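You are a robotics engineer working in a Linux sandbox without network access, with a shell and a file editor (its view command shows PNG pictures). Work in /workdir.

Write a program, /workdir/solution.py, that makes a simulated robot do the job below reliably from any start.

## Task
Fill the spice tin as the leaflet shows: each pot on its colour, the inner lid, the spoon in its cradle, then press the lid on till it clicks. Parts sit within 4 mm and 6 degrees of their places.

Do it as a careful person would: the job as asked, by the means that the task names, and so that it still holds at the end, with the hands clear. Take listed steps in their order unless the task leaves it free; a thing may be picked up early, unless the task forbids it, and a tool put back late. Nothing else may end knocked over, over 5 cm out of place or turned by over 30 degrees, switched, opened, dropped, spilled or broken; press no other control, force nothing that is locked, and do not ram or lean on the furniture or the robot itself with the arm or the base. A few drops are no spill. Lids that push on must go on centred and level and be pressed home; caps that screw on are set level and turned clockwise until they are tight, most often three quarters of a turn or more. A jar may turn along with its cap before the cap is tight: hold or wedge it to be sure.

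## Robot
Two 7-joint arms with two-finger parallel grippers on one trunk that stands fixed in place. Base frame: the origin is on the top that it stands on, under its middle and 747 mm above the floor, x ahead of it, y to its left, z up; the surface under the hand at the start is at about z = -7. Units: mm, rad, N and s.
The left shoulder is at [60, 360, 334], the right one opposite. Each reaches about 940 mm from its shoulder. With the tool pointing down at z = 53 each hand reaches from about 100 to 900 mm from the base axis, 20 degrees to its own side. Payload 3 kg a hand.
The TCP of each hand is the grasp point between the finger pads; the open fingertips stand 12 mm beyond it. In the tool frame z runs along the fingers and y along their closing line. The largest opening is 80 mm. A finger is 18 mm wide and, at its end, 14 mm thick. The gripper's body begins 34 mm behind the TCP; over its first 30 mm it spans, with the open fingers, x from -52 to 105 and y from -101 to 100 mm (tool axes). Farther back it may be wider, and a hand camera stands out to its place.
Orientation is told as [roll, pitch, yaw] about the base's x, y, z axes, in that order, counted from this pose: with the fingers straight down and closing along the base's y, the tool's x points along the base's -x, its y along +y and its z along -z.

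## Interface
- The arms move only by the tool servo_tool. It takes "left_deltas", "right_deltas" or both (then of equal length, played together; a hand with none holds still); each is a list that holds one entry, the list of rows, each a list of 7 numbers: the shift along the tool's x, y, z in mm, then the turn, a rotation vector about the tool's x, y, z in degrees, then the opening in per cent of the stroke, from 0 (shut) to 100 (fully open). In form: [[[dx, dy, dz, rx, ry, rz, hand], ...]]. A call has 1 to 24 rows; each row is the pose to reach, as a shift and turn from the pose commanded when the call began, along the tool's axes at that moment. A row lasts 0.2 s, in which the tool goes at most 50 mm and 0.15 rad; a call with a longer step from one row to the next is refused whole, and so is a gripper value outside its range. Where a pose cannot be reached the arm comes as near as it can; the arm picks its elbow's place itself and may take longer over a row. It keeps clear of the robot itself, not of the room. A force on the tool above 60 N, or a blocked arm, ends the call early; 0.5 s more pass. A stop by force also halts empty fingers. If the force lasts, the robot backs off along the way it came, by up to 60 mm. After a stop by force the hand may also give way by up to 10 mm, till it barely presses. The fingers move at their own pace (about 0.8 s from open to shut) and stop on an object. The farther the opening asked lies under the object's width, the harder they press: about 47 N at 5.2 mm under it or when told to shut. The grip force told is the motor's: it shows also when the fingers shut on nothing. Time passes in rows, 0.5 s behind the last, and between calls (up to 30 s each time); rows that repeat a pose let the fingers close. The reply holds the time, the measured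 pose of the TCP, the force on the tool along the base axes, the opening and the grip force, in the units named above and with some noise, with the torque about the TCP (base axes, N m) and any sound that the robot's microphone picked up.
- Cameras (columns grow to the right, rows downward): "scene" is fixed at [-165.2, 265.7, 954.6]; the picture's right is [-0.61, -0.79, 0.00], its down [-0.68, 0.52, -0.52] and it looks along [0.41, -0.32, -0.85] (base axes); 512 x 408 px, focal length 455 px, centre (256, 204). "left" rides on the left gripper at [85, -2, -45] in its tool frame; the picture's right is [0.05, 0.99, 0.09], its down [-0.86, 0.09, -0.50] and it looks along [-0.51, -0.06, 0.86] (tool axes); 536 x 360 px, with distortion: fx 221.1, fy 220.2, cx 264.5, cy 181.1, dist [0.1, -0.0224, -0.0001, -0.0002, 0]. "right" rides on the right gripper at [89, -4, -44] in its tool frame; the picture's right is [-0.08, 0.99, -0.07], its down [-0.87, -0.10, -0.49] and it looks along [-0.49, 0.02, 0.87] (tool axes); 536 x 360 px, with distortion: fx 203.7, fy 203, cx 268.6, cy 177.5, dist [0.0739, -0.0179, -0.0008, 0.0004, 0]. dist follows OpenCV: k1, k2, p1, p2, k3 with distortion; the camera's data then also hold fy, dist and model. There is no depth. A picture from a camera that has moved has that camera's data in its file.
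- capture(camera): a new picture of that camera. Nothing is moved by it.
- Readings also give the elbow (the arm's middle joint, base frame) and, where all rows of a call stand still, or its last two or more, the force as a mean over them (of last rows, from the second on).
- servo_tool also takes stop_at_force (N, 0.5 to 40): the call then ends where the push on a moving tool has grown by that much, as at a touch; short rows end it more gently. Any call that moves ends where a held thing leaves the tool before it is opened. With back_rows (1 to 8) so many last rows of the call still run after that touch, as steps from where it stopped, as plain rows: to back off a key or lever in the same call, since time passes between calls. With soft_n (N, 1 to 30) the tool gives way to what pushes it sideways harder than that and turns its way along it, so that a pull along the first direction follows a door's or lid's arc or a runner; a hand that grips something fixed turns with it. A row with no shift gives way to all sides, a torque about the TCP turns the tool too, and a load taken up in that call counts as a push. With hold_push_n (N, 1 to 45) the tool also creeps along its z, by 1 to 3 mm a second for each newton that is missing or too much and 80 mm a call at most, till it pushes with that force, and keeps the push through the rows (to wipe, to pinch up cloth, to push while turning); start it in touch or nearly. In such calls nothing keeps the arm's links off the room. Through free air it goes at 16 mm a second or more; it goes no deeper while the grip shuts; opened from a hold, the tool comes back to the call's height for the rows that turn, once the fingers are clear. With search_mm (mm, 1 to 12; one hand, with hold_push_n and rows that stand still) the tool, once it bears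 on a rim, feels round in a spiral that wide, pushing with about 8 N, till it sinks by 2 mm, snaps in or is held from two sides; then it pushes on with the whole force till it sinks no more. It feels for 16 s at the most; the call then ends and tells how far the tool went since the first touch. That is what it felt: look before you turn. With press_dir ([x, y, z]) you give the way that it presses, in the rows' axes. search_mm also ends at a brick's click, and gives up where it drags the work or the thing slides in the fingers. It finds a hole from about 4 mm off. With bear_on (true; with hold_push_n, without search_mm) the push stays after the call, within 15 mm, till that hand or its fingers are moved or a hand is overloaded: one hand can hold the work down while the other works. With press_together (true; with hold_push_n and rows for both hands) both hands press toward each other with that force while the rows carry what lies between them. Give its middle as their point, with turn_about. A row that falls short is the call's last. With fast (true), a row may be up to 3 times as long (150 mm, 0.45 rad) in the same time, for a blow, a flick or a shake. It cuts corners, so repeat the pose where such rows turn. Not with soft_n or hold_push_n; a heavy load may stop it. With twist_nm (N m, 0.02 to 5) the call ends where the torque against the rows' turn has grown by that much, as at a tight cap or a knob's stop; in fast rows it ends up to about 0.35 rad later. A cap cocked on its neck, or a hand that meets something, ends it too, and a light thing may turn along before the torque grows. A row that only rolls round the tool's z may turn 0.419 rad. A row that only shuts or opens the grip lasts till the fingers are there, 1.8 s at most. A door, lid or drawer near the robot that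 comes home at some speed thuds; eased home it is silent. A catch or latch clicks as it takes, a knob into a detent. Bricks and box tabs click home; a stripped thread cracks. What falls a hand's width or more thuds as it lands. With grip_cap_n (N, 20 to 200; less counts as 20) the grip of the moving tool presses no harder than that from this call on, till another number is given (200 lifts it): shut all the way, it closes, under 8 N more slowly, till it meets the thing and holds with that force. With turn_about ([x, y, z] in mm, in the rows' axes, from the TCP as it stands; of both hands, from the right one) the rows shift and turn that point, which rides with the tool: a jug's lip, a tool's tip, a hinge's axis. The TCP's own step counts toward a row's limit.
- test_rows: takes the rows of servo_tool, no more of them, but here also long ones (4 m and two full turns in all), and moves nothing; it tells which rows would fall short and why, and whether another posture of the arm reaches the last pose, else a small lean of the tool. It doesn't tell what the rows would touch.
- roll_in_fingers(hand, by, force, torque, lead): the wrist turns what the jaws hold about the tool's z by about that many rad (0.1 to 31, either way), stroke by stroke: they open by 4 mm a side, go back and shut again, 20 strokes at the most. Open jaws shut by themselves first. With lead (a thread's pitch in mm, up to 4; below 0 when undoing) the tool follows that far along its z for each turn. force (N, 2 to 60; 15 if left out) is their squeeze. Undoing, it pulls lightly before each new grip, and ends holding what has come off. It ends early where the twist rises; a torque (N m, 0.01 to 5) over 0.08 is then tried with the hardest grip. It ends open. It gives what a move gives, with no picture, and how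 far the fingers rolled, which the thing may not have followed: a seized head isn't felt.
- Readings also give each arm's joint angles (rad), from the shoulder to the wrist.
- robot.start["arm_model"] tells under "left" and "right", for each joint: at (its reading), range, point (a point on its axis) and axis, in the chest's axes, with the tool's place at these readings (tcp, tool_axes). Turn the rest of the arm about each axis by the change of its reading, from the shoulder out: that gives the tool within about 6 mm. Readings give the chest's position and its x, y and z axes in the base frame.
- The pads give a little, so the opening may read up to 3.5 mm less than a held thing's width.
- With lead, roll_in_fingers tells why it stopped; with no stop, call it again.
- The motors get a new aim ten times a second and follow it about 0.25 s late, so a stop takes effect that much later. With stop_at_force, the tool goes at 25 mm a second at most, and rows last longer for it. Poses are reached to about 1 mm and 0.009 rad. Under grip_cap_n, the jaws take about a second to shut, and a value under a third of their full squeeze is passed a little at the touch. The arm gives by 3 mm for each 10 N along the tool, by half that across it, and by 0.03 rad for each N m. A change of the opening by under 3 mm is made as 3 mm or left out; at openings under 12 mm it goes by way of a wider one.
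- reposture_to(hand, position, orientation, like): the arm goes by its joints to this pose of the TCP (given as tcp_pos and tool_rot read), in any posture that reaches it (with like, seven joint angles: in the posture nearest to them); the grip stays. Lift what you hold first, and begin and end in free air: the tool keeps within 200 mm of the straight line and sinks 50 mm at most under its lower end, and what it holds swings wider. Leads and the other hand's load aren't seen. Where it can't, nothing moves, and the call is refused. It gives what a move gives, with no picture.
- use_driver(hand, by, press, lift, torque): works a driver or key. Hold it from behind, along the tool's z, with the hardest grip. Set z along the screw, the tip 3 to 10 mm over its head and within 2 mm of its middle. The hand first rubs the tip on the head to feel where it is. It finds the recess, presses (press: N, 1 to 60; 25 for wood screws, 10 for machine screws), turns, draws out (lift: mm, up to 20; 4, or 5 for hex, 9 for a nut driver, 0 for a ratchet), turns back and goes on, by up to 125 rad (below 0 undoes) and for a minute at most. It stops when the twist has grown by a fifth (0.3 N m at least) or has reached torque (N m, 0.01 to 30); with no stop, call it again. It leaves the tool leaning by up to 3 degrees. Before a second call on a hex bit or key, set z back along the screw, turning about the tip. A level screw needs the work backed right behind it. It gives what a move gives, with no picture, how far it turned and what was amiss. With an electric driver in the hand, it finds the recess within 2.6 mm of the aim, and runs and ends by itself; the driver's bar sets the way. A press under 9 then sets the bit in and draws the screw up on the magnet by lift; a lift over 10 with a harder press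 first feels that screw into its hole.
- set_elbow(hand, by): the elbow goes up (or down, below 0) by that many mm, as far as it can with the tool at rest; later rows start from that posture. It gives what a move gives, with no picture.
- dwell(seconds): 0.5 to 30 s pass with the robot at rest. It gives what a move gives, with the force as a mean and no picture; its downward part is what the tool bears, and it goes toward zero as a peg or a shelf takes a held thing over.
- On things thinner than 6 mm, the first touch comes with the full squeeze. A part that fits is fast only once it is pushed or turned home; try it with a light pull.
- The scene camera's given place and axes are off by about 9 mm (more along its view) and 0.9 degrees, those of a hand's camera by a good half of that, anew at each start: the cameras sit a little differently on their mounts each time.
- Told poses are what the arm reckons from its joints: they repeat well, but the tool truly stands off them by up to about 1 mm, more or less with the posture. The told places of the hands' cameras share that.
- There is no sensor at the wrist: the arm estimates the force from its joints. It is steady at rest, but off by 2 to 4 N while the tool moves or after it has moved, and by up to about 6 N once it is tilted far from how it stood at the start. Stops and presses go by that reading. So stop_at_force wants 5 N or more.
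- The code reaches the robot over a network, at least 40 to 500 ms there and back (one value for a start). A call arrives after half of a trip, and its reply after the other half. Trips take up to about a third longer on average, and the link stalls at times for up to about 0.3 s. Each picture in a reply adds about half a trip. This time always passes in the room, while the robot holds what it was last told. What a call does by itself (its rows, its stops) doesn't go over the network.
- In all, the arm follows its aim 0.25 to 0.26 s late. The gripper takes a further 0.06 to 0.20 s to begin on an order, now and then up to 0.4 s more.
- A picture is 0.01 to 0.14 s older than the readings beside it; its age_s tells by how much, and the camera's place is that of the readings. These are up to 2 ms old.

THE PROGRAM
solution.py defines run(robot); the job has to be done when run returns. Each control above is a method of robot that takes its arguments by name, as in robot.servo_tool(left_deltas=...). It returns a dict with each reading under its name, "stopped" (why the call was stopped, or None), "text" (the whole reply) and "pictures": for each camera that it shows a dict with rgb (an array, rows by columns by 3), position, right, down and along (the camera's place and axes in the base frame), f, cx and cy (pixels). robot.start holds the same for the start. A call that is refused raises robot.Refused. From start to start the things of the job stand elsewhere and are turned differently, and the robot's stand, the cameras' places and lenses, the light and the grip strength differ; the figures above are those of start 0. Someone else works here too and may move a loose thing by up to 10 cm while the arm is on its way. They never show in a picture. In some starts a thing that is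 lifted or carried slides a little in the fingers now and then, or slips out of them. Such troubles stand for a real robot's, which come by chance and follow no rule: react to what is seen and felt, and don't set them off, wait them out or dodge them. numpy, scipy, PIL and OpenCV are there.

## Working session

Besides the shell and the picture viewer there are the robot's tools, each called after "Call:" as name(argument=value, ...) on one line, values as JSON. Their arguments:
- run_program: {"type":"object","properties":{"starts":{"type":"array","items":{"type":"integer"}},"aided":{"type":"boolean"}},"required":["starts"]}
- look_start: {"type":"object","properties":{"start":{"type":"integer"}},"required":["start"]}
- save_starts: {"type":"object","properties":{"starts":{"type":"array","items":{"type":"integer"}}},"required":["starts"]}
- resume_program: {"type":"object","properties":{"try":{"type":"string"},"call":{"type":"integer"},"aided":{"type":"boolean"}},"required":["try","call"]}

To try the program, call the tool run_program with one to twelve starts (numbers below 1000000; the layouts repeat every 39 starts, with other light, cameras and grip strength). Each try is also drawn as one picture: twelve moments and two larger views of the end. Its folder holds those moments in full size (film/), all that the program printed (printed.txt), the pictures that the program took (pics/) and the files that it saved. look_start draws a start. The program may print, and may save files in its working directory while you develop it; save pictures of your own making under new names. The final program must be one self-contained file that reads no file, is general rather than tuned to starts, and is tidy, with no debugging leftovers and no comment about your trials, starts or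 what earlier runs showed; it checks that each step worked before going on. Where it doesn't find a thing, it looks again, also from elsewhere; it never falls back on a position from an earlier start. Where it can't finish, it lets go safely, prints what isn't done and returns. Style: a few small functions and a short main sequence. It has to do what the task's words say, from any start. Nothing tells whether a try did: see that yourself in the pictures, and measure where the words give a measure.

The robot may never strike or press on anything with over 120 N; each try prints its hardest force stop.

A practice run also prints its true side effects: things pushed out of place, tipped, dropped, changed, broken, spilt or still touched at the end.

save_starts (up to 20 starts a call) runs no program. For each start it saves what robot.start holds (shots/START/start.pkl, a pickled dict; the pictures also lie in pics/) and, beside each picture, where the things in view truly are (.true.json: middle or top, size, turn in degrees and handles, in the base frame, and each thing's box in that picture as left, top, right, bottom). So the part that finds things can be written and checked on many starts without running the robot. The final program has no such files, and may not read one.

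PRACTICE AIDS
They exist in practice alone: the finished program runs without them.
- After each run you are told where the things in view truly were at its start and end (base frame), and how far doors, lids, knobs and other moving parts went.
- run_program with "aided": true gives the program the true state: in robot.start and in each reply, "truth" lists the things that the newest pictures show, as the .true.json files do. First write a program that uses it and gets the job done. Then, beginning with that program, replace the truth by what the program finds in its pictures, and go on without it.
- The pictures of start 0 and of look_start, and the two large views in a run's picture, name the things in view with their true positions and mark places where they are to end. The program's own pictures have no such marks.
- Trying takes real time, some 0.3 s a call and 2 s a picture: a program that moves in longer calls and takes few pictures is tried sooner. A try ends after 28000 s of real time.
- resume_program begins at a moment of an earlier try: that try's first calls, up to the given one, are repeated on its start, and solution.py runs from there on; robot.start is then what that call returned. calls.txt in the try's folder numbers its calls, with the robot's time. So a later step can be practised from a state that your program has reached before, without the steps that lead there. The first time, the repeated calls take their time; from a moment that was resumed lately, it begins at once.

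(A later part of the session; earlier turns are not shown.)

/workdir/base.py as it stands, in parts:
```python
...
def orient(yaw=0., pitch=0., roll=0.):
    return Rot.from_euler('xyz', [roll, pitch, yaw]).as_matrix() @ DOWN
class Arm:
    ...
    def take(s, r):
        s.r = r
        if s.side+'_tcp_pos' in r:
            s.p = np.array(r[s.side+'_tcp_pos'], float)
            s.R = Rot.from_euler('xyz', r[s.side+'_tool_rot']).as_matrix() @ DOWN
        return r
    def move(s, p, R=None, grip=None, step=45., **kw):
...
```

View /workdir/tmp/a.png

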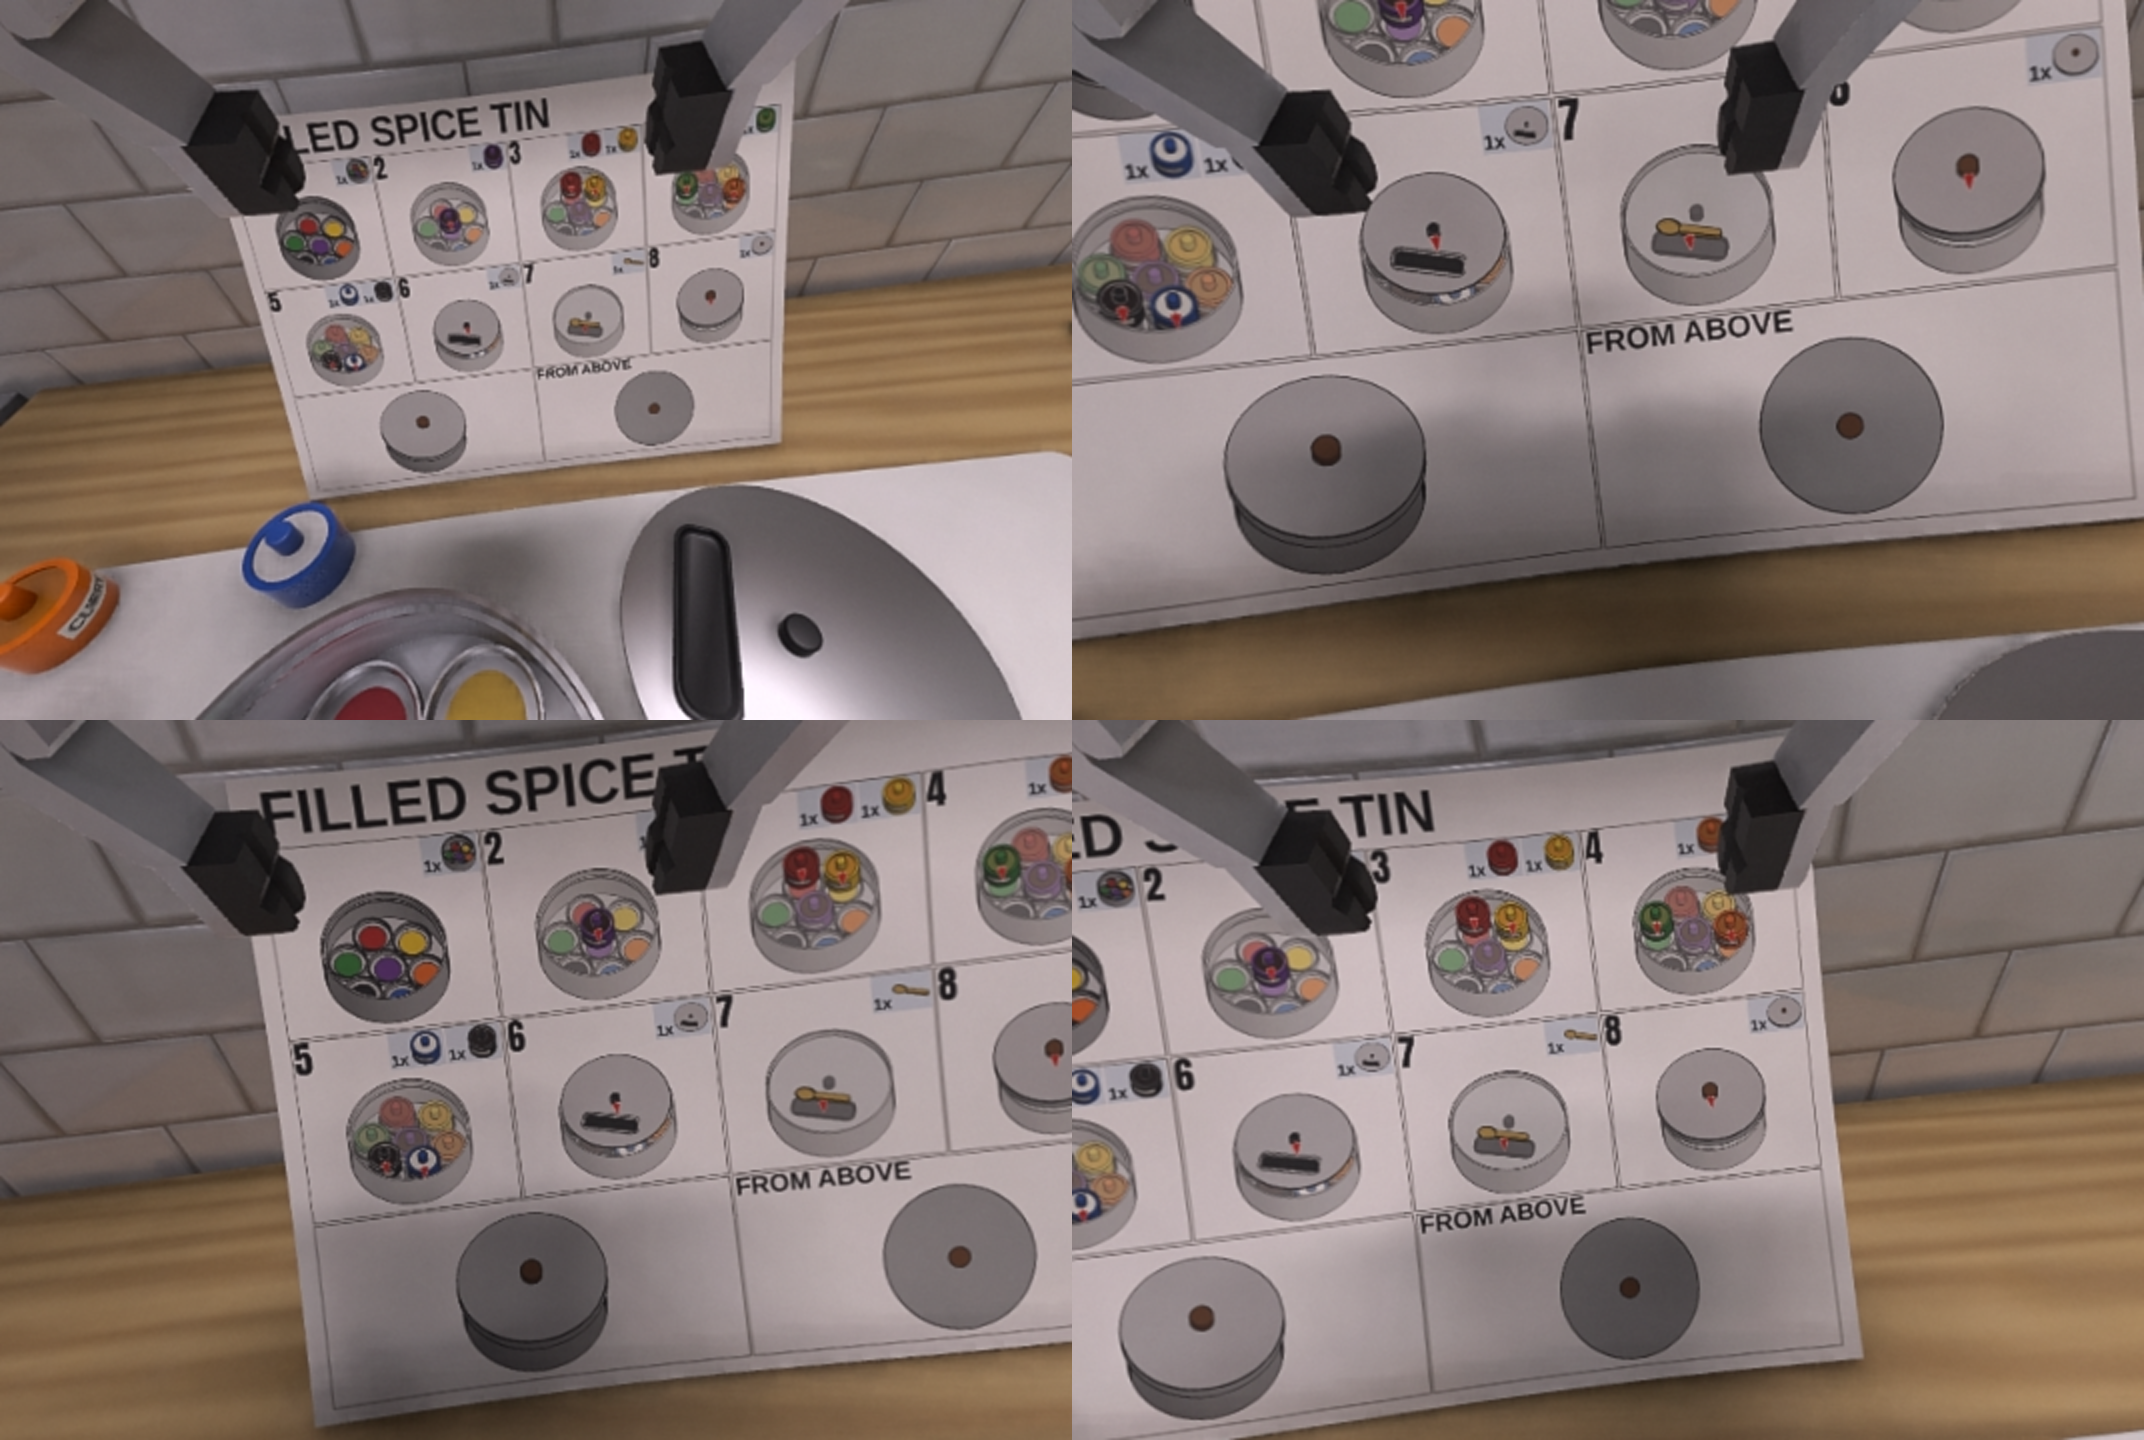

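View /workdir/tmp/b.png

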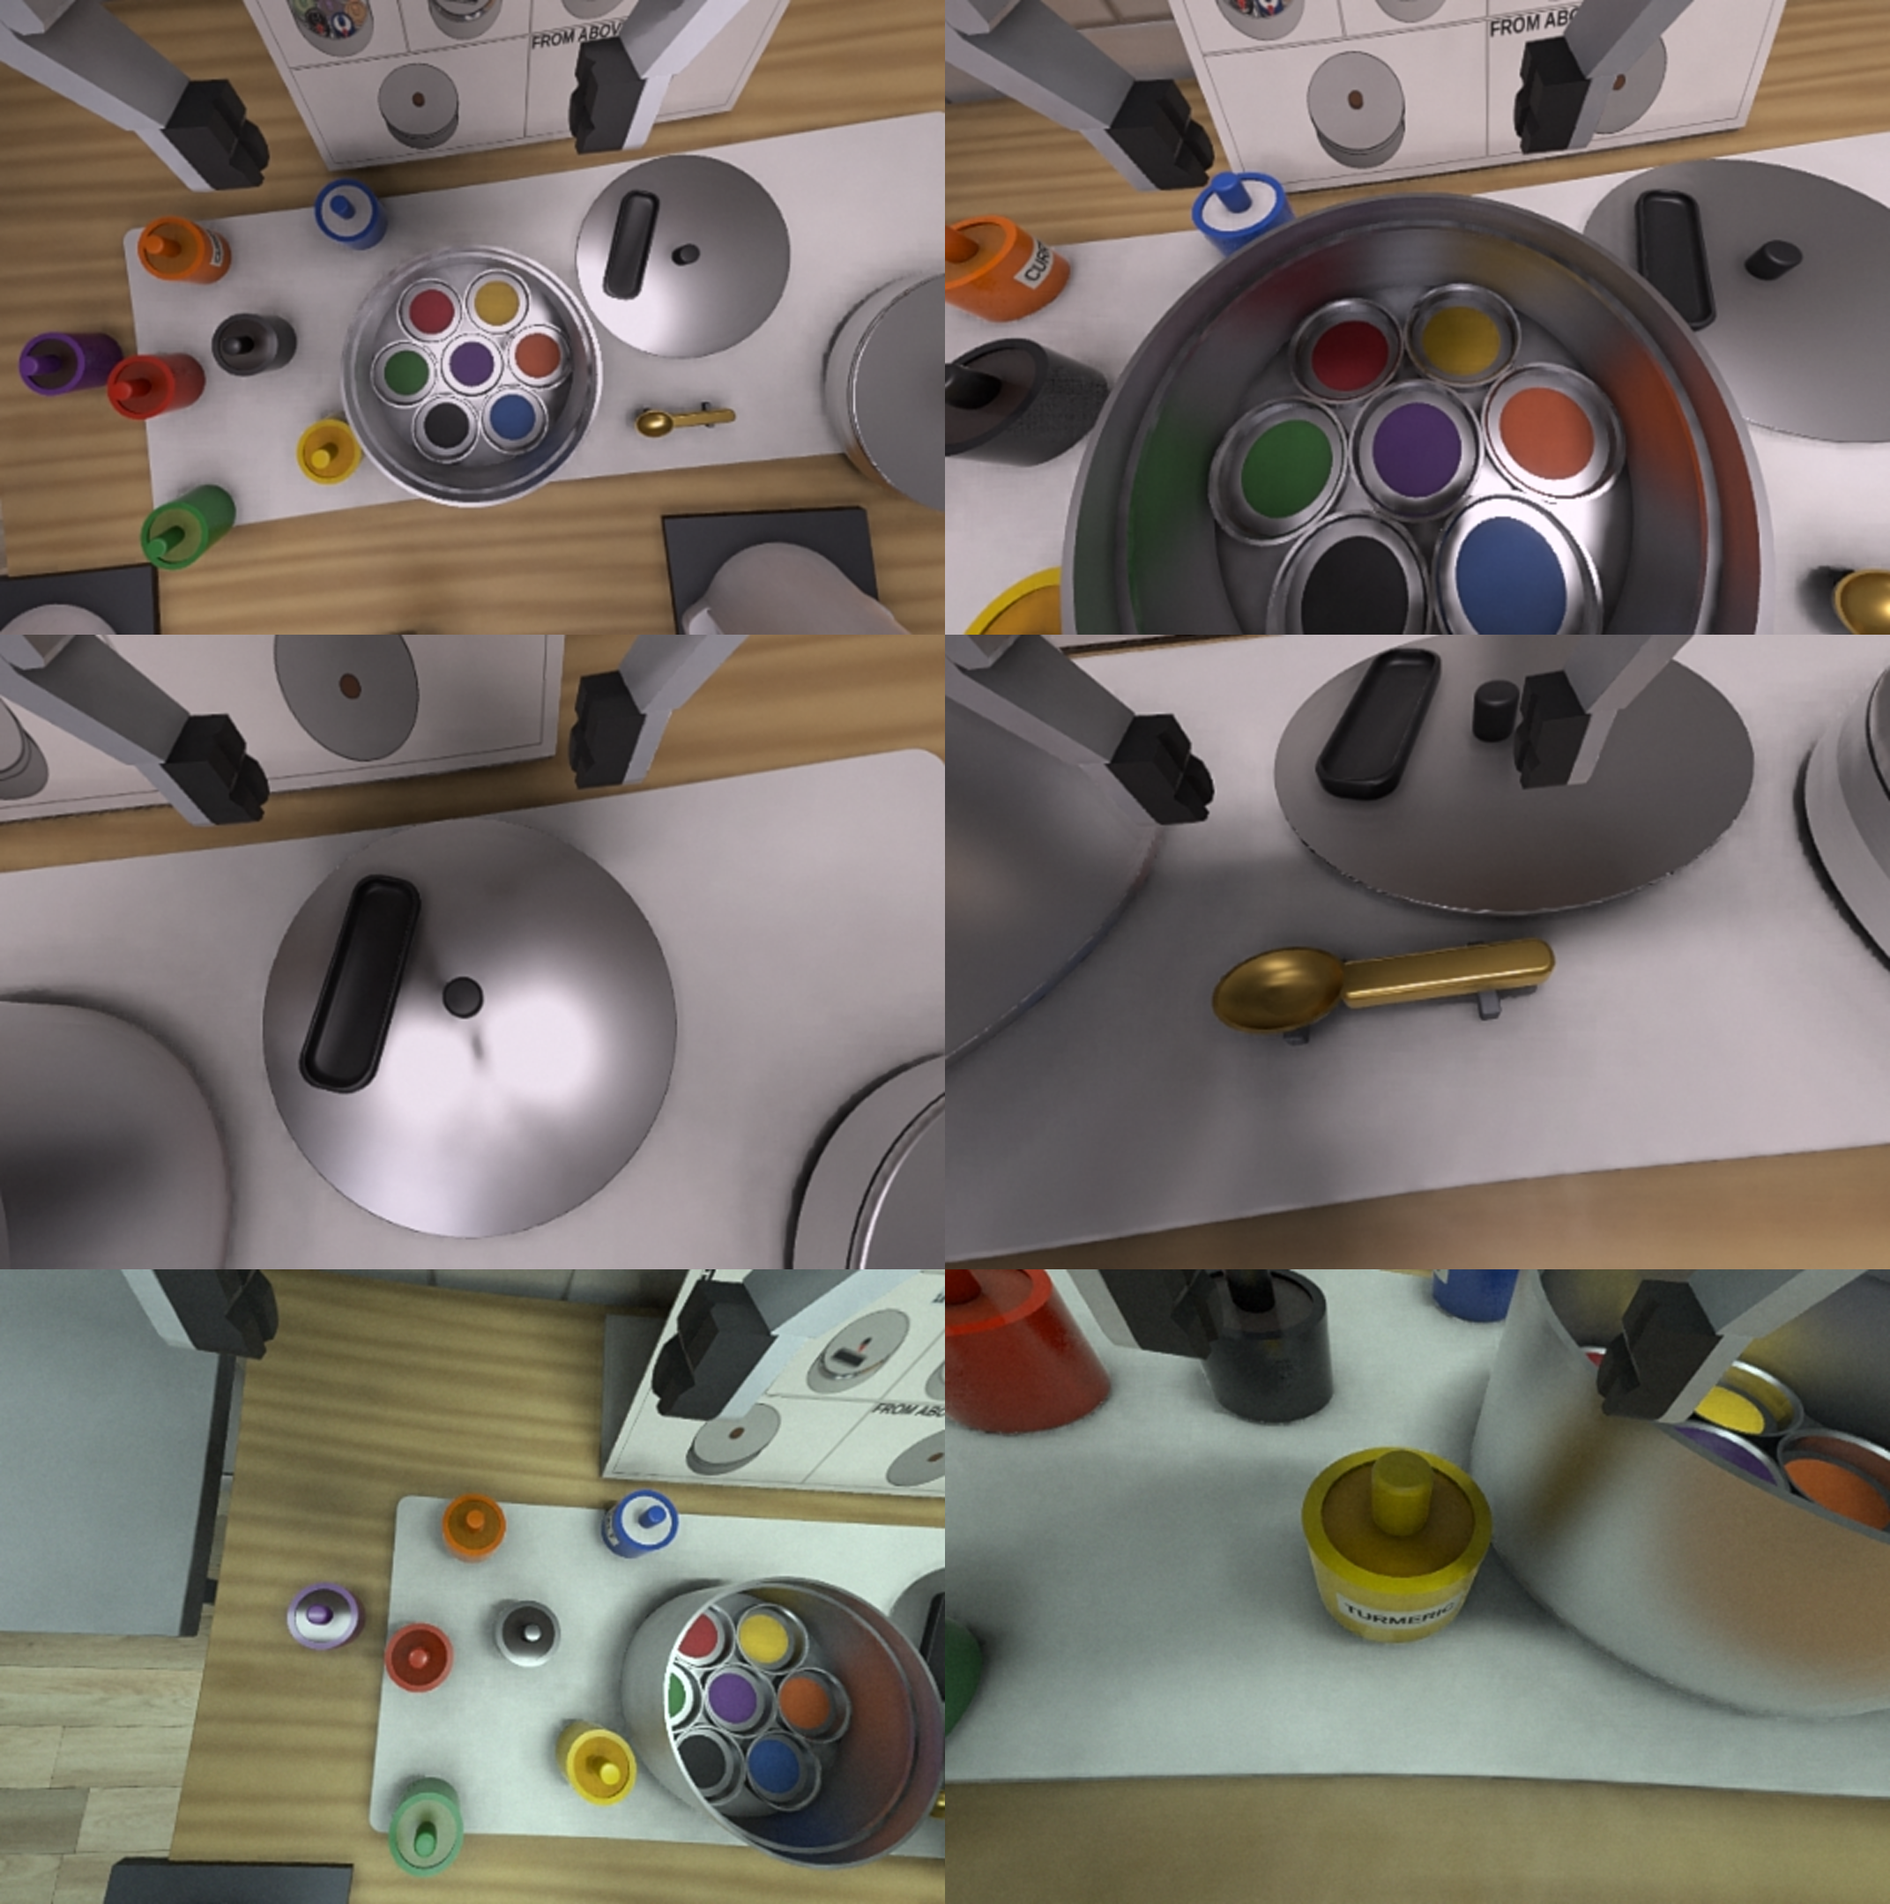

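```bash
cd /workdir && cat > kin.py <<'E'
import numpy as np
from scipy.spatial.transform import Rotation as Rot
DOWN = np.diag([-1.0, 1.0, -1.0])
RANGE=np.array([[-2.86234, 2.86234], [-1.72788, 1.72788], [-2.86234, 2.86234], [0.10472, 3.03687], [-2.86234, 2.86234], [-0.57596, 3.12414], [-3.64774, 2.07694]])
def rz(a): return Rot.from_euler('z',np.asarray(a)[...,None]).as_matrix()
def ry(a): return Rot.from_euler('y',np.asarray(a)[...,None]).as_matrix()
A=np.array([82.5,0,316.]);B=np.array([-82.5,0,384.]);C=np.array([-88.,0,207.]);S=np.array([60.,-360,334]);M=np.diag([1.,-1,1])
def fk(side,q):
    R3=rz(q[0])@ry(q[1])@rz(q[2]);E=S+R3@A;R4=R3@ry(q[3]);W=E+R4@B;R6=R4@rz(q[4])@ry(q[5]);p=W+R6@C;R=R6@rz(q[6])
    return (p,R) if side=='right' else (M@p,M@R@M)
def ik(side,p,R,n=240):
    if side=='left': p,R=M@p,M@R@M
    q7=np.tile(np.linspace(*RANGE[6],n),2); flip=np.repeat([0,1],n)
    R6=R@rz(-q7); v=p-R6@C-S
    la,lb=np.linalg.norm(A),np.linalg.norm(B)
    with np.errstate(invalid='ignore'):
        q4=np.arccos(((v*v).sum(1)-la*la-lb*lb)/(2*la*lb))+np.arctan2(A[0],A[2])-np.arctan2(B[0],B[2])
        ux=A[0]*np.cos(q4)-A[2]*np.sin(q4)+B[0]; uz=A[0]*np.sin(q4)+A[2]*np.cos(q4)+B[2]
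        v6=np.einsum('nji,nj->ni',R6,v)
        q5=np.arcsin(-v6[:,1]/ux)
    q5=np.where(flip,np.sign(q5)*np.pi-q5,q5)
    q6=np.arctan2(ux*np.cos(q5),uz)-np.arctan2(v6[:,0],v6[:,2]); q6=(q6+1.5)%(2*np.pi)-1.5
    ok=np.isfinite(q6)
    if not ok.any(): return np.zeros((0,7))
    q4,q5,q6,q7,R6=q4[ok],q5[ok],q6[ok],q7[ok],R6[ok]
    e=Rot.from_matrix(R6@ry(-q6)@rz(-q5)@ry(-q4)).as_euler('ZYZ')
    e2=np.c_[e[:,0]-np.sign(e[:,0])*np.pi,-e[:,1],e[:,2]-np.sign(e[:,2])*np.pi]
    t=np.c_[q4,q5,q6,q7]
    return np.r_[np.c_[e,t],np.c_[e2,t]]
def margin(q): return np.minimum(q-RANGE[:,0],RANGE[:,1]-q).min(-1)
E
python3 - <<'E'
from kin import *
np.set_printoptions(precision=2,suppress=True,linewidth=200)
print(fk('left',[0.11851, -0.3735, 0.10228, 2.44887, 0.04294, 1.06517, 0.19495]), fk('right',[2.26, 0.927, -1.473, 3.032, 1.585, 0.922, -0.744])[0])
q=ik('left',np.array([250,300,60.]),DOWN); print(max(np.abs(fk('left',k)[0]-[250,300,60]).max() for k in q))
for lean in (0,10,20,-10):
  print('lean (fingers toward base)',lean)
  for z in (15,60,100,150,200,280):
    row=[]
    for r in (140,170,200,230,260,290,320,350):
        best=(-9,None)
        for yaw in (0,np.pi):
            q=ik('right',np.array([60+r,-360,z]),ry(np.radians(lean))@rz(yaw)@DOWN,500)
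            if len(q):
                q=q[np.abs(q[:,1])<1.3]
            if len(q):
                m=margin(q);k=m.argmax()
                if m[k]>best[0]:best=(m[k],q[k])
        row.append('%5.2f(%4.1f,%4.1f)'%(best[0],abs(best[1][4]),best[1][5]) if best[0]>0 else '       -        ')
    print('%3d'%z,' '.join(row))
E
```

```text
Traceback (most recent call last):
  File "<stdin>", line 3, in <module>
  File "/workdir/kin.py", line 10, in fk
    return (p,R) if side=='right' else (M@p,M@R@M)
                                        ~^~
ValueError: matmul: Input operand 1 has a mismatch in its core dimension 0, with gufunc signature (n?,k),(k,m?)->(n?,m?) (size 1 is different from 3)
```

```bash
cd /workdir && sed -i "s/^def rz.*/def rz(a): return Rot.from_rotvec(np.multiply.outer(a,[0,0,1.])).as_matrix()/; s/^def ry.*/def ry(a): return Rot.from_rotvec(np.multiply.outer(a,[0,1.,0])).as_matrix()/" kin.py
python3 - <<'E'
from kin import *
np.set_printoptions(precision=2,suppress=True,linewidth=200)
print(fk('left',[0.11851, -0.3735, 0.10228, 2.44887, 0.04294, 1.06517, 0.19495]), fk('right',[2.26, 0.927, -1.473, 3.032, 1.585, 0.922, -0.744])[0])
q=ik('left',np.array([250,300,60.]),DOWN); print(max(np.abs(fk('left',k)[0]-[250,300,60]).max() for k in q))
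for lean in (0,10,20,-10):
  print('lean (fingers toward base)',lean)
  for z in (15,60,100,150,200,280):
    row=[]
    for r in (140,170,200,230,260,290,320,350):
        best=(-9,None)
        for yaw in (0,np.pi):
            q=ik('right',np.array([60+r,-360,z]),ry(np.radians(lean))@rz(yaw)@DOWN,500)
            if len(q):
                q=q[np.abs(q[:,1])<1.3]
            if len(q):
                m=margin(q);k=m.argmax()
                if m[k]>best[0]:best=(m[k],q[k])
        row.append('%5.2f(%4.1f,%4.1f)'%(best[0],abs(best[1][4]),best[1][5]) if best[0]>0 else '       -        ')
    print('%3d'%z,' '.join(row))
E
```

```text
(array([474.85, 263.73, 337.12]), array([[-1., -0., -0.],
       [-0.,  1., -0.],
       [ 0., -0., -1.]])) [ 304.21 -314.48   76.75]
5.400124791776761e-13
lean (fingers toward base) 0
 15  0.10( 2.8, 0.1)  0.17( 2.7, 0.0)  0.25( 2.6,-0.0)  0.33( 2.5,-0.1)  0.41( 2.5,-0.1)  0.36( 2.5,-0.2)  0.30( 1.5, 0.4)  0.38( 1.5, 0.6)
 60  0.06( 2.8,-0.1)  0.13( 2.7,-0.1)  0.22( 2.6,-0.2)  0.30( 2.6,-0.2)  0.29( 2.6,-0.3)  0.24( 2.6,-0.3)  0.23( 1.5, 0.9)  0.32( 1.5, 1.0)
100  0.03( 2.8,-0.3)  0.12( 2.7,-0.3)  0.20( 2.7,-0.3)  0.21( 2.7,-0.4)  0.17( 2.7,-0.4)  0.14( 2.7,-0.4)  0.20( 1.5, 1.1)  0.29( 1.5, 1.3)
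150  0.03( 2.8,-0.5)  0.07( 2.8,-0.5)  0.07( 2.8,-0.5)  0.05( 2.8,-0.5)  0.04( 2.8,-0.5)  0.09( 1.3, 1.3)  0.19( 1.4, 1.3)  0.28( 1.4, 1.3)
200        -                -                -                -          0.02( 1.1, 1.4)  0.11( 1.1, 1.4)  0.21( 1.2, 1.4)  0.30( 1.2, 1.4)
280        -                -                -          0.03( 0.6, 1.4)  0.12( 0.8, 1.5)  0.21( 0.9, 1.5)  0.29( 1.0, 1.5)  0.38( 1.0, 1.5)
lean (fingers toward base) 10
 15  0.21( 2.7,-0.1)  0.28( 2.6,-0.2)  0.32( 2.5,-0.3)  0.25( 2.6,-0.3)  0.20( 1.5, 0.8)  0.28( 1.5, 1.0)  0.37( 1.6, 1.2)  0.45( 1.5, 1.1)
 60  0.16( 2.7,-0.3)  0.24( 2.6,-0.3)  0.20( 2.7,-0.4)  0.15( 2.7,-0.4)  0.14( 1.5, 1.2)  0.23( 1.5, 1.3)  0.32( 1.5, 1.3)  0.41( 1.5, 1.3)
100  0.14( 2.7,-0.4)  0.12( 2.7,-0.5)  0.08( 2.8,-0.5)  0.05( 2.8,-0.5)  0.12( 1.4, 1.4)  0.21( 1.4, 1.4)  0.30( 1.4, 1.4)  0.39( 1.3, 1.4)
150        -                -                -          0.02( 1.2, 1.4)  0.11( 1.2, 1.5)  0.20( 1.2, 1.4)  0.30( 1.2, 1.5)  0.39( 1.2, 1.5)
200        -                -                -          0.04( 1.0, 1.5)  0.14( 1.0, 1.5)  0.23( 1.1, 1.5)  0.32( 1.1, 1.5)  0.41( 1.1, 1.6)
280        -                -          0.07( 0.5, 1.6)  0.15( 0.7, 1.6)  0.24( 0.8, 1.6)  0.33( 0.8, 1.7)  0.41( 0.9, 1.7)  0.49( 0.9, 1.6)
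lean (fingers toward base) 20
 15  0.25( 2.6,-0.3)  0.18( 2.7,-0.4)  0.13( 1.6, 1.3)  0.21( 1.5, 1.3)  0.30( 1.5, 1.4)  0.38( 1.5, 1.4)  0.46( 1.4, 1.3)  0.55( 1.3, 1.3)
 60  0.14( 2.7,-0.4)  0.08( 2.8,-0.5)  0.07( 1.4, 1.4)  0.16( 1.4, 1.4)  0.25( 1.4, 1.4)  0.34( 1.3, 1.4)  0.43( 1.3, 1.4)  0.51( 1.2, 1.3)
100  0.03( 2.8,-0.6)        -          0.05( 1.3, 1.5)  0.14( 1.3, 1.5)  0.23( 1.2, 1.5)  0.32( 1.2, 1.5)  0.41( 1.2, 1.5)  0.50( 1.2, 1.4)
150        -                -          0.04( 1.1, 1.6)  0.14( 1.1, 1.6)  0.23( 1.1, 1.6)  0.32( 1.1, 1.6)  0.41( 1.1, 1.6)  0.50( 1.1, 1.5)
200        -                -          0.07( 0.8, 1.6)  0.16( 0.9, 1.6)  0.25( 0.9, 1.6)  0.35( 1.0, 1.7)  0.44( 1.0, 1.7)  0.52( 1.0, 1.6)
280  0.02( 0.3, 1.7)  0.10( 0.5, 1.7)  0.18( 0.6, 1.8)  0.27( 0.7, 1.8)  0.35( 0.7, 1.8)  0.44( 0.8, 1.8)  0.52( 0.8, 1.7)  0.60( 0.8, 1.7)
lean (fingers toward base) -10
 15        -          0.06( 2.8, 0.3)  0.14( 2.7, 0.2)  0.21( 2.6, 0.2)  0.29( 2.6, 0.1)  0.37( 2.5, 0.1)  0.45( 2.4, 0.0)  0.53( 2.3,-0.0)
 60        -          0.03( 2.8, 0.1)  0.11( 2.8, 0.0)  0.19( 2.7,-0.0)  0.27( 2.6,-0.0)  0.35( 2.5,-0.1)  0.43( 2.4,-0.1)  0.37( 2.5,-0.2)
100        -          0.01( 2.9,-0.1)  0.09( 2.8,-0.1)  0.18( 2.7,-0.2)  0.26( 2.6,-0.2)  0.34( 2.5,-0.2)  0.30( 2.6,-0.3)  0.26( 2.6,-0.3)
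150        -          0.02( 2.8,-0.4)  0.10( 2.8,-0.4)  0.18( 2.7,-0.4)  0.19( 2.7,-0.4)  0.17( 2.7,-0.4)  0.15( 2.7,-0.4)  0.18( 1.5, 1.1)
200        -                -          0.01( 2.8,-0.6)  0.03( 2.8,-0.5)  0.03( 2.8,-0.5)  0.03( 2.8,-0.5)  0.10( 1.3, 1.3)  0.19( 1.4, 1.3)
280        -                -                -                -                -          0.08( 0.9, 1.3)  0.18( 1.0, 1.3)  0.26( 1.1, 1.4)
```

```bash
cd /workdir && cat base.py kin.py > solution.py; cat >> solution.py <<'E'
np.set_printoptions(precision=2,suppress=True,linewidth=200)
def extra(r): return ' | '.join(l for l in r['text'].split('\n') if not l.startswith(('left_','right_','chest','left joints','right joints')))
def run(robot):
    L = Arm(robot,'left')
    az=np.radians(60)
    for r_ in (170,210,260):
      for yw in (0,60,120,180,-120,-60):
        p=np.array([60+r_*np.cos(az),360+r_*np.sin(az),145.]); yaw=az+np.radians(yw); R=orient(yaw)
        q=ik('left',p,R,500); q=q[(np.abs(q[:,1])<1.3)&(np.abs(q[:,4])>2)] if len(q) else q
        if not len(q) or margin(q).max()<0: print(r_,yw,'no ik'); continue
        k=q[(margin(q)-0.003*np.abs(q[:,2])).argmax()]
        try:
            r=L.take(robot.reposture_to(hand='left',position=p.tolist(),orientation=[0,0,float((yaw+np.pi)%(2*np.pi)-np.pi)],like=k.tolist()))
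        except robot.Refused as e:
            print(r_,yw,k,'REFUSED',e); continue
        print(r_,yw,k,np.array(r['left_joint angles']),L.p-p,extra(r))
        r=L.move(p-[0,0,90],R,step=15); print('    down',np.array(r['left_joint angles']),L.p-p,r['left_tool_rot'],r['left_force'],extra(r))
        r=L.move(p,R,step=15); print('    up',np.array(r['left_joint angles']),L.p-p,extra(r))
    t=robot.test_rows(left_deltas=[[[0,0,-100,0,0,0,100]]]); print(t)
E
```

```text
(no output)
```

Call:
run_program(starts=[0], aided=true)

```text
start 0: the program ran to its end; ended at 158 s after 51 calls; force stops 0; side effects: none; picture: runs/005_start0/film.png
truly, at the start (base frame, mm): yellow spice pot middle [266.0, 57.0, 33.0], turned -82.0 degrees; red spice pot middle [343.0, 222.0, 33.0], turned 108.0 degrees; green spice pot middle [206.0, 200.0, 33.0], turned -145.0 degrees; black spice pot middle [373.0, 127.0, 33.0], turned 120.0 degrees; blue spice pot middle [491.0, 21.0, 33.0], turned -176.0 degrees; orange spice pot middle [469.0, 185.0, 33.0], turned 12.0 degrees; purple spice pot middle [372.0, 312.0, 22.0], turned 144.0 degrees; flat inner lid middle [421.0, -303.0, 14.0], turned 163.0 degrees; brass spice spoon middle [260.0, -284.0, 16.0], turned -88.0 degrees; spice tin lid middle [268.0, -535.0, 25.0], turned 90.0 degrees; leaflet middle [654.0, -156.0, 126.0], turned -88.0 degrees; white prep board middle [362.0, -157.0, 2.0], turned -88.0 degrees; steel spice tin middle [331.0, -82.0, 44.0], turned -88.0 degrees
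truly, at the end (base frame, mm): yellow spice pot middle [266.0, 57.0, 33.0], turned -82.0 degrees; red spice pot middle [343.0, 222.0, 33.0], turned 108.0 degrees; green spice pot middle [206.0, 200.0, 33.0], turned -145.0 degrees; black spice pot middle [373.0, 127.0, 33.0], turned 120.0 degrees; blue spice pot middle [491.0, 21.0, 33.0], turned -176.0 degrees; orange spice pot middle [469.0, 185.0, 33.0], turned 12.0 degrees; purple spice pot middle [372.0, 312.0, 22.0], turned 144.0 degrees; flat inner lid middle [421.0, -303.0, 14.0], turned 163.0 degrees; brass spice spoon middle [260.0, -284.0, 16.0], turned -88.0 degrees; spice tin lid middle [268.0, -535.0, 25.0], turned 90.0 degrees; leaflet middle [654.0, -156.0, 126.0], turned -88.0 degrees; white prep board middle [362.0, -157.0, 2.0], turned -88.0 degrees; steel spice tin middle [331.0, -82.0, 44.0], turned -88.0 degrees; wooden tasting tray middle [520.0, 845.0, 4.0], turned -91.0 degrees
[-0.5, 2.0, 2.8] clock: 155.7
    up [ 0.4   0.27 -1.61  2.65 -2.62 -0.56  1.48] [0.6  0.53 0.9 ] clock: 157.8
{'stopped': None, 'text': 'left hand would fall short: row 1 (row 1: joint 5, 6 at its end (1 is at the shoulder); short by 82.0 mm and 0.0 rad; another posture of the arm reaches the last pose)', 'left hand would fall short': 'row 1 (row 1: joint 5, 6 at its end (1 is at the shoulder); short by 82.0 mm and 0.0 rad; another posture of the arm reaches the last pose)', 'truth': [{'name': 'yellow spice pot', 'centre': [266.0, 57.0, 33.0], 'size': [59.0, 59.0, 57.0], 'yaw': -82.0, 'tilt': 0, 'foot_top_z': [5.0, 62.0]}, {'name': 'red spice pot', 'centre': [343.0, 222.0, 33.0], 'size': [59.0, 59.0, 57.0], 'yaw': 108.0, 'tilt': 0, 'foot_top_z': [5.0, 62.0]}, {'name': 'green spice pot', 'centre': [206.0, 200.0, 33.0],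 'size': [59.0, 59.0, 57.0], 'yaw': -145.0, 'tilt': 0, 'foot_top_z': [5.0, 62.0]}, {'name': 'black spice pot', 'centre': [373.0, 127.0, 33.0], 'size': [59.0, 59.0, 57.0], 'yaw': 120.0, 'tilt': 0, 'foot_top_z': [5.0, 62.0]}, {'name': 'blue spice pot', 'centre': [491.0, 21.0, 33.0], 'size': [59.0, 59.0, 57.0], 'yaw': -176.0, 'tilt': 0, 'foot_top_z': [5.0, 62.0]}, {'name': 'orange spice pot', 'centre': [469.0, 185.0, 33.0], 'size': [59.0, 59.0, 57.0], 'yaw': 12.0, 'tilt': 0, 'foot_top_z': [5.0, 62.0]}, {'name': 'purple spice pot', 'centre': [372.0, 312.0, 22.0], 'size': [59.0, 59.0, 57.0], 'yaw': 144.0, 'tilt': 0, 'foot_top_z': [-7.0, 50.0]}, {'name': 'flat inner lid', 'centre': [421.0, -303.0, 14.0], 'size': [207.0, 207.0, 20.0], 'yaw': 163.0, 'tilt': 0, 'foot_top_z': [5.0, 24.0]}, {'name': 'brass spice spoon', 'centre': [260.0, -284.0, 16.0], 'size': [95.0, 26.0, 9.0], 'yaw': -88.0, 'tilt': 0, 'foot_top_z': [11.0, 20.0]}, {'name': 'spice tin lid', 'centre': [268.0, -535.0, 25.0], 'size': [226.0, 226.0, 48.0], 'yaw': 90.0, 'tilt': 4, 'foot_top_z': [-11.0, 61.0]}, {'name': 'leaflet', 'centre': [654.0, -156.0, 126.0], 'size': [420.0, 193.0, 265.0], 'yaw': -88.0, 'tilt': 0, 'foot_top_z': [-7.0, 258.0]}, {'name': 'white prep board', 'centre': [362.0, -157.0, 2.0], 'size': [832.0, 318.0, 18.0], 'yaw': -88.0, 'tilt': 0, 'foot_top_z': [-7.0, 11.0]}, {'name': 'steel spice tin', 'centre': [331.0, -82.0, 44.0], 'size': [216.0, 216.0, 80.0], 'yaw': -88.0, 'tilt': 0, 'foot_top_z': [5.0, 84.0]}, {'name': 'wooden tasting tray', 'centre': [520.0, 845.0, 4.0], 'size': [264.0, 353.0, 21.0], 'yaw': -91.0, 'tilt': 0, 'foot_top_z': [-7.0, 14.0]}], 'pictures': {}}
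```

```bash
cd /workdir && head -n -1 runs/005_start0/printed.txt | cut -c1-330
```

```text
170 0 [-0.24 -0.29 -0.64  2.92  2.77 -0.49 -2.62] REFUSED it found no way there; nothing moved
170 60 [-1.85 -0.29  0.64  2.92 -2.77 -0.49 -2.62] [-1.81 -0.28  0.6   2.92 -2.8  -0.48 -2.57] [ 0.1   0.08 -0.2 ] clock: 5.5
    down [-1.86 -0.15  0.69  2.91 -2.87 -0.36 -2.48] [ -0.3    0.18 -27.7 ] [0.0, 0.002, 2.091] [-0.6, 1.0, 2.0] clock: 6.8 | left hand out of reach, approached as far as the arm can: row 3 (row 3: the arm would meet the robot's body; short by 17.0 mm and 0.0 rad)
    up [-1.84 -0.29  0.64  2.92 -2.77 -0.48 -2.6 ] [ 0.6  -0.22 -0.4 ] clock: 7.8
170 120 [-0.24 -0.29 -0.64  2.92  2.77 -0.49 -0.53] [-0.21 -0.3  -0.66  2.92  2.75 -0.49 -0.5 ] [ 0.    0.38 -0.4 ] clock: 16.7
    down [-0.14 -0.18 -0.76  2.92  2.8  -0.37 -0.57] [ -0.1    0.38 -25.7 ] [-0.002, 0.0, 3.137] [-0.6, 2.3, 2.1] clock: 17.8 | left hand out of reach, approached as far as the arm can: row 2 (row 2: the arm would meet the robot's body; short by 4.0 mm and 0.0 rad)
    up [-0.2  -0.3  -0.66  2.92  2.74 -0.48 -0.48] [-0.1   0.08 -0.7 ] clock: 18.8
170 180 [-0.25 -0.29 -0.63  2.92  2.77 -0.48  0.52] [-0.23 -0.29 -0.65  2.92  2.77 -0.49  0.53] [-0.2  -0.22 -0.1 ] clock: 21.0
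    down [-0.13 -0.13 -0.79  2.91  2.86 -0.33  0.4 ] [  0.6    0.28 -35.1 ] [0.0, 0.005, -2.101] [-1.1, 0.8, 1.8] clock: 22.2 | left hand out of reach, approached as far as the arm can: row 3 (row 3: the arm would meet the robot's body; short by 10.0 mm and 0.0 rad)
    up [-0.23 -0.29 -0.65  2.92  2.76 -0.49  0.53] [-0.6  -0.02  0.5 ] clock: 23.5
170 -120 [-1.85 -0.29  0.64  2.92 -2.77 -0.49  0.53] [-1.85 -0.29  0.63  2.92 -2.77 -0.48  0.52] [ 0.3  -0.12 -0.7 ] clock: 31.8
    down [-1.92 -0.15  0.73  2.91 -2.83 -0.36  0.61] [  0.4    0.48 -28.7 ] [0.003, -0.002, -1.051] [-1.0, 0.7, 3.8] clock: 33.0 | left hand out of reach, approached as far as the arm can: row 3 (row 3: the arm would meet the robot's body; short by 16.0 mm and 0.0 rad)
    up [-1.85 -0.29  0.63  2.92 -2.76 -0.48  0.52] [ 0.   -0.82  0.  ] clock: 34.0
170 -60 [-1.85 -0.29  0.64  2.92 -2.77 -0.49  1.57] [-1.86 -0.29  0.64  2.92 -2.77 -0.48  1.58] [ 0.3   0.28 -0.4 ] clock: 36.2
    down [-2.02 -0.19  0.81  2.92 -2.76 -0.38  1.57] [  0.2    0.28 -25.3 ] [0.0, 0.002, 0.004] [-1.8, 2.2, 1.3] clock: 37.3 | left hand out of reach, approached as far as the arm can: row 2 (row 2: the arm would meet the robot's body; short by 5.0 mm and 0.0 rad)
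    up [-1.94 -0.32  0.7   2.93 -2.71 -0.5   1.49] [ 0.2  -0.42  0.4 ] clock: 38.3
210 0 [ 0.05 -0.21 -0.96  2.79  2.78 -0.5  -2.67] [ 0.09 -0.22 -0.99  2.8   2.74 -0.5  -2.62] [-0.1   0.33  0.1 ] clock: 48.6
    down [ 1.55 -0.22 -2.3   2.88  2.17 -0.2  -1.9 ] [  0.3   -0.07 -90.1 ] [-0.006, 0.003, 1.042] [0.8, -0.4, 2.0] clock: 50.7
    up [ 0.26 -0.33 -1.1   2.83  2.56 -0.55 -2.39] [-0.4  -0.27  0.8 ] clock: 52.7
210 60 [ 0.05 -0.21 -0.96  2.79  2.78 -0.5  -1.63] REFUSED it found no way there; nothing moved
210 120 [-2.14 -0.21  0.96  2.79 -2.78 -0.5  -1.51] [-2.17 -0.22  0.98  2.8  -2.75 -0.5  -1.57] [ 0.1  -0.17  0.3 ] clock: 60.9
    down [-2.87 -0.31  1.56  2.88 -2.28 -0.41 -2.13] [ -0.1   -0.47 -47.9 ] [0.005, -0.003, -3.14] [-2.1, 0.8, 1.7] clock: 62.5 | left hand out of reach, approached as far as the arm can: row 4 (row 4: the arm would meet the robot's body; short by 4.0 mm and 0.0 rad)
    up [-2.42 -0.39  1.14  2.84 -2.46 -0.57 -1.9 ] [-0.   -0.07  0.6 ] clock: 63.9
210 180 [-2.15 -0.21  0.96  2.79 -2.78 -0.5  -0.47] [-2.16 -0.22  0.97  2.8  -2.76 -0.5  -0.5 ] [ 0.1  -0.17 -0.6 ] clock: 66.7
    down [-2.86 -0.31  1.56  2.87 -2.28 -0.41 -1.08] [ -0.2   -0.37 -47.8 ] [-0.003, -0.006, -2.096] [-1.5, 0.3, 2.5] clock: 68.3 | left hand out of reach, approached as far as the arm can: row 4 (row 4: the arm would meet the robot's body; short by 12.0 mm and 0.0 rad)
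    up [-2.41 -0.39  1.12  2.85 -2.46 -0.57 -0.87] [-0.2  -0.07  0.8 ] clock: 69.7
210 -120 [ 0.05 -0.21 -0.96  2.79  2.78 -0.5   1.51] [ 0.04 -0.2  -0.96  2.79  2.8  -0.49  1.48] [-0.3   0.43 -0.5 ] clock: 78.3
    down [ 1.7  -0.21 -2.48  2.84  2.35 -0.18  2.09] [  0.5   -0.07 -89.8 ] [-0.002, 0.002, -1.048] [0.3, 1.0, 1.5] clock: 80.3
    up [ 0.09 -0.23 -0.98  2.8   2.73 -0.5   1.58] [-0.6  -0.17  0.5 ] clock: 82.3
210 -60 [-2.14 -0.21  0.96  2.79 -2.78 -0.5   1.63] [-2.16 -0.21  0.96  2.8  -2.76 -0.5   1.6 ] [-0.1  -0.67 -0.3 ] clock: 91.7
    down [-2.87 -0.31  1.56  2.87 -2.28 -0.41  1.01] [ -0.5    0.03 -47.7 ] [-0.004, 0.004, 0.0] [-1.2, 0.4, 1.6] clock: 93.3 | left hand out of reach, approached as far as the arm can: row 4 (row 4: the arm would meet the robot's body; short by 12.0 mm and 0.0 rad)
    up [-2.42 -0.39  1.12  2.85 -2.45 -0.57  1.22] [ 0.1  -0.37 -0.2 ] clock: 94.7
260 0 [-2.45  0.17  1.51  2.63  2.81 -0.53 -2.74] [-2.45  0.18  1.52  2.63  2.77 -0.53 -2.7 ] [-0.3  -0.27 -0.3 ] clock: 103.3
    down [-1.63  0.34  0.81  2.71  2.23 -0.3  -2.06] [  1.1    0.03 -89.8 ] [-0.005, -0.002, 1.047] [-1.2, 1.9, 2.3] clock: 105.1
    up [-2.47  0.23  1.57  2.64  2.69 -0.55 -2.6 ] [-0.2   0.23  0.1 ] clock: 107.0
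260 60 [-2.45  0.16  1.51  2.63  2.81 -0.53 -1.7 ] [-2.45  0.18  1.52  2.63  2.77 -0.53 -1.66] [-0.   -0.17 -0.2 ] clock: 109.1
    down [-1.62  0.34  0.8   2.7   2.24 -0.31 -1.02] [  0.5   -0.07 -90.1 ] [0.001, 0.002, 2.095] [0.5, 1.3, 2.5] clock: 111.1
    up [-2.48  0.23  1.58  2.65  2.68 -0.55 -1.55] [-0.5   0.33  0.  ] clock: 113.2
260 120 [ 0.35  0.16 -1.51  2.63 -2.81 -0.53 -1.45] [ 0.36  0.15 -1.51  2.63 -2.83 -0.52 -1.42] [0.1  0.13 0.  ] clock: 121.8
    down [-0.48  0.34 -0.79  2.71 -2.24 -0.3  -2.12] [ -0.    -0.37 -90.5 ] [-0.003, -0.002, -3.138] [-0.3, 1.4, 1.7] clock: 123.9
    up [ 0.36  0.21 -1.55  2.63 -2.72 -0.55 -1.56] [-0.6   0.73  0.8 ] clock: 125.9
260 180 [ 0.35  0.17 -1.51  2.63 -2.81 -0.53 -0.4 ] [ 0.36  0.18 -1.53  2.63 -2.77 -0.53 -0.44] [ 0.3  -0.17  0.  ] clock: 128.4
    down [-0.47  0.35 -0.8   2.7  -2.24 -0.31 -1.07] [  0.3    0.43 -89.9 ] [-0.002, -0.004, -2.096] [-0.9, 2.7, 3.2] clock: 130.4
    up [ 0.38  0.21 -1.57  2.64 -2.71 -0.54 -0.52] [-0.2  -0.37  0.  ] clock: 132.3
260 -120 [-2.45  0.16  1.51  2.63  2.81 -0.53  1.45] [-2.43  0.16  1.49  2.63  2.82 -0.53  1.43] [ 0.1  -0.17  0.5 ] clock: 140.5
    down [-1.52  0.33  0.68  2.68  2.36 -0.29  1.98] [  0.1    0.73 -90.7 ] [0.002, 0.0, -1.047] [0.3, 1.3, 3.7] clock: 142.6
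    up [-2.44  0.13  1.48  2.63  2.88 -0.52  1.36] [-0.1  -0.17  0.3 ] clock: 144.6
260 -60 [ 0.35  0.16 -1.51  2.63 -2.81 -0.53  1.7 ] [ 0.36  0.2  -1.54  2.63 -2.73 -0.54  1.6 ] [0.3  0.13 0.1 ] clock: 153.7
    down [-0.46  0.34 -0.83  2.72 -2.18 -0.31  0.95] [ -0.9   -0.07 -90.8 ] [0.004, 0.0, -0.002] [-0.5, 2.0, 2.8] clock: 155.7
    up [ 0.4   0.27 -1.61  2.65 -2.62 -0.56  1.48] [0.6  0.53 0.9 ] clock: 157.8
```

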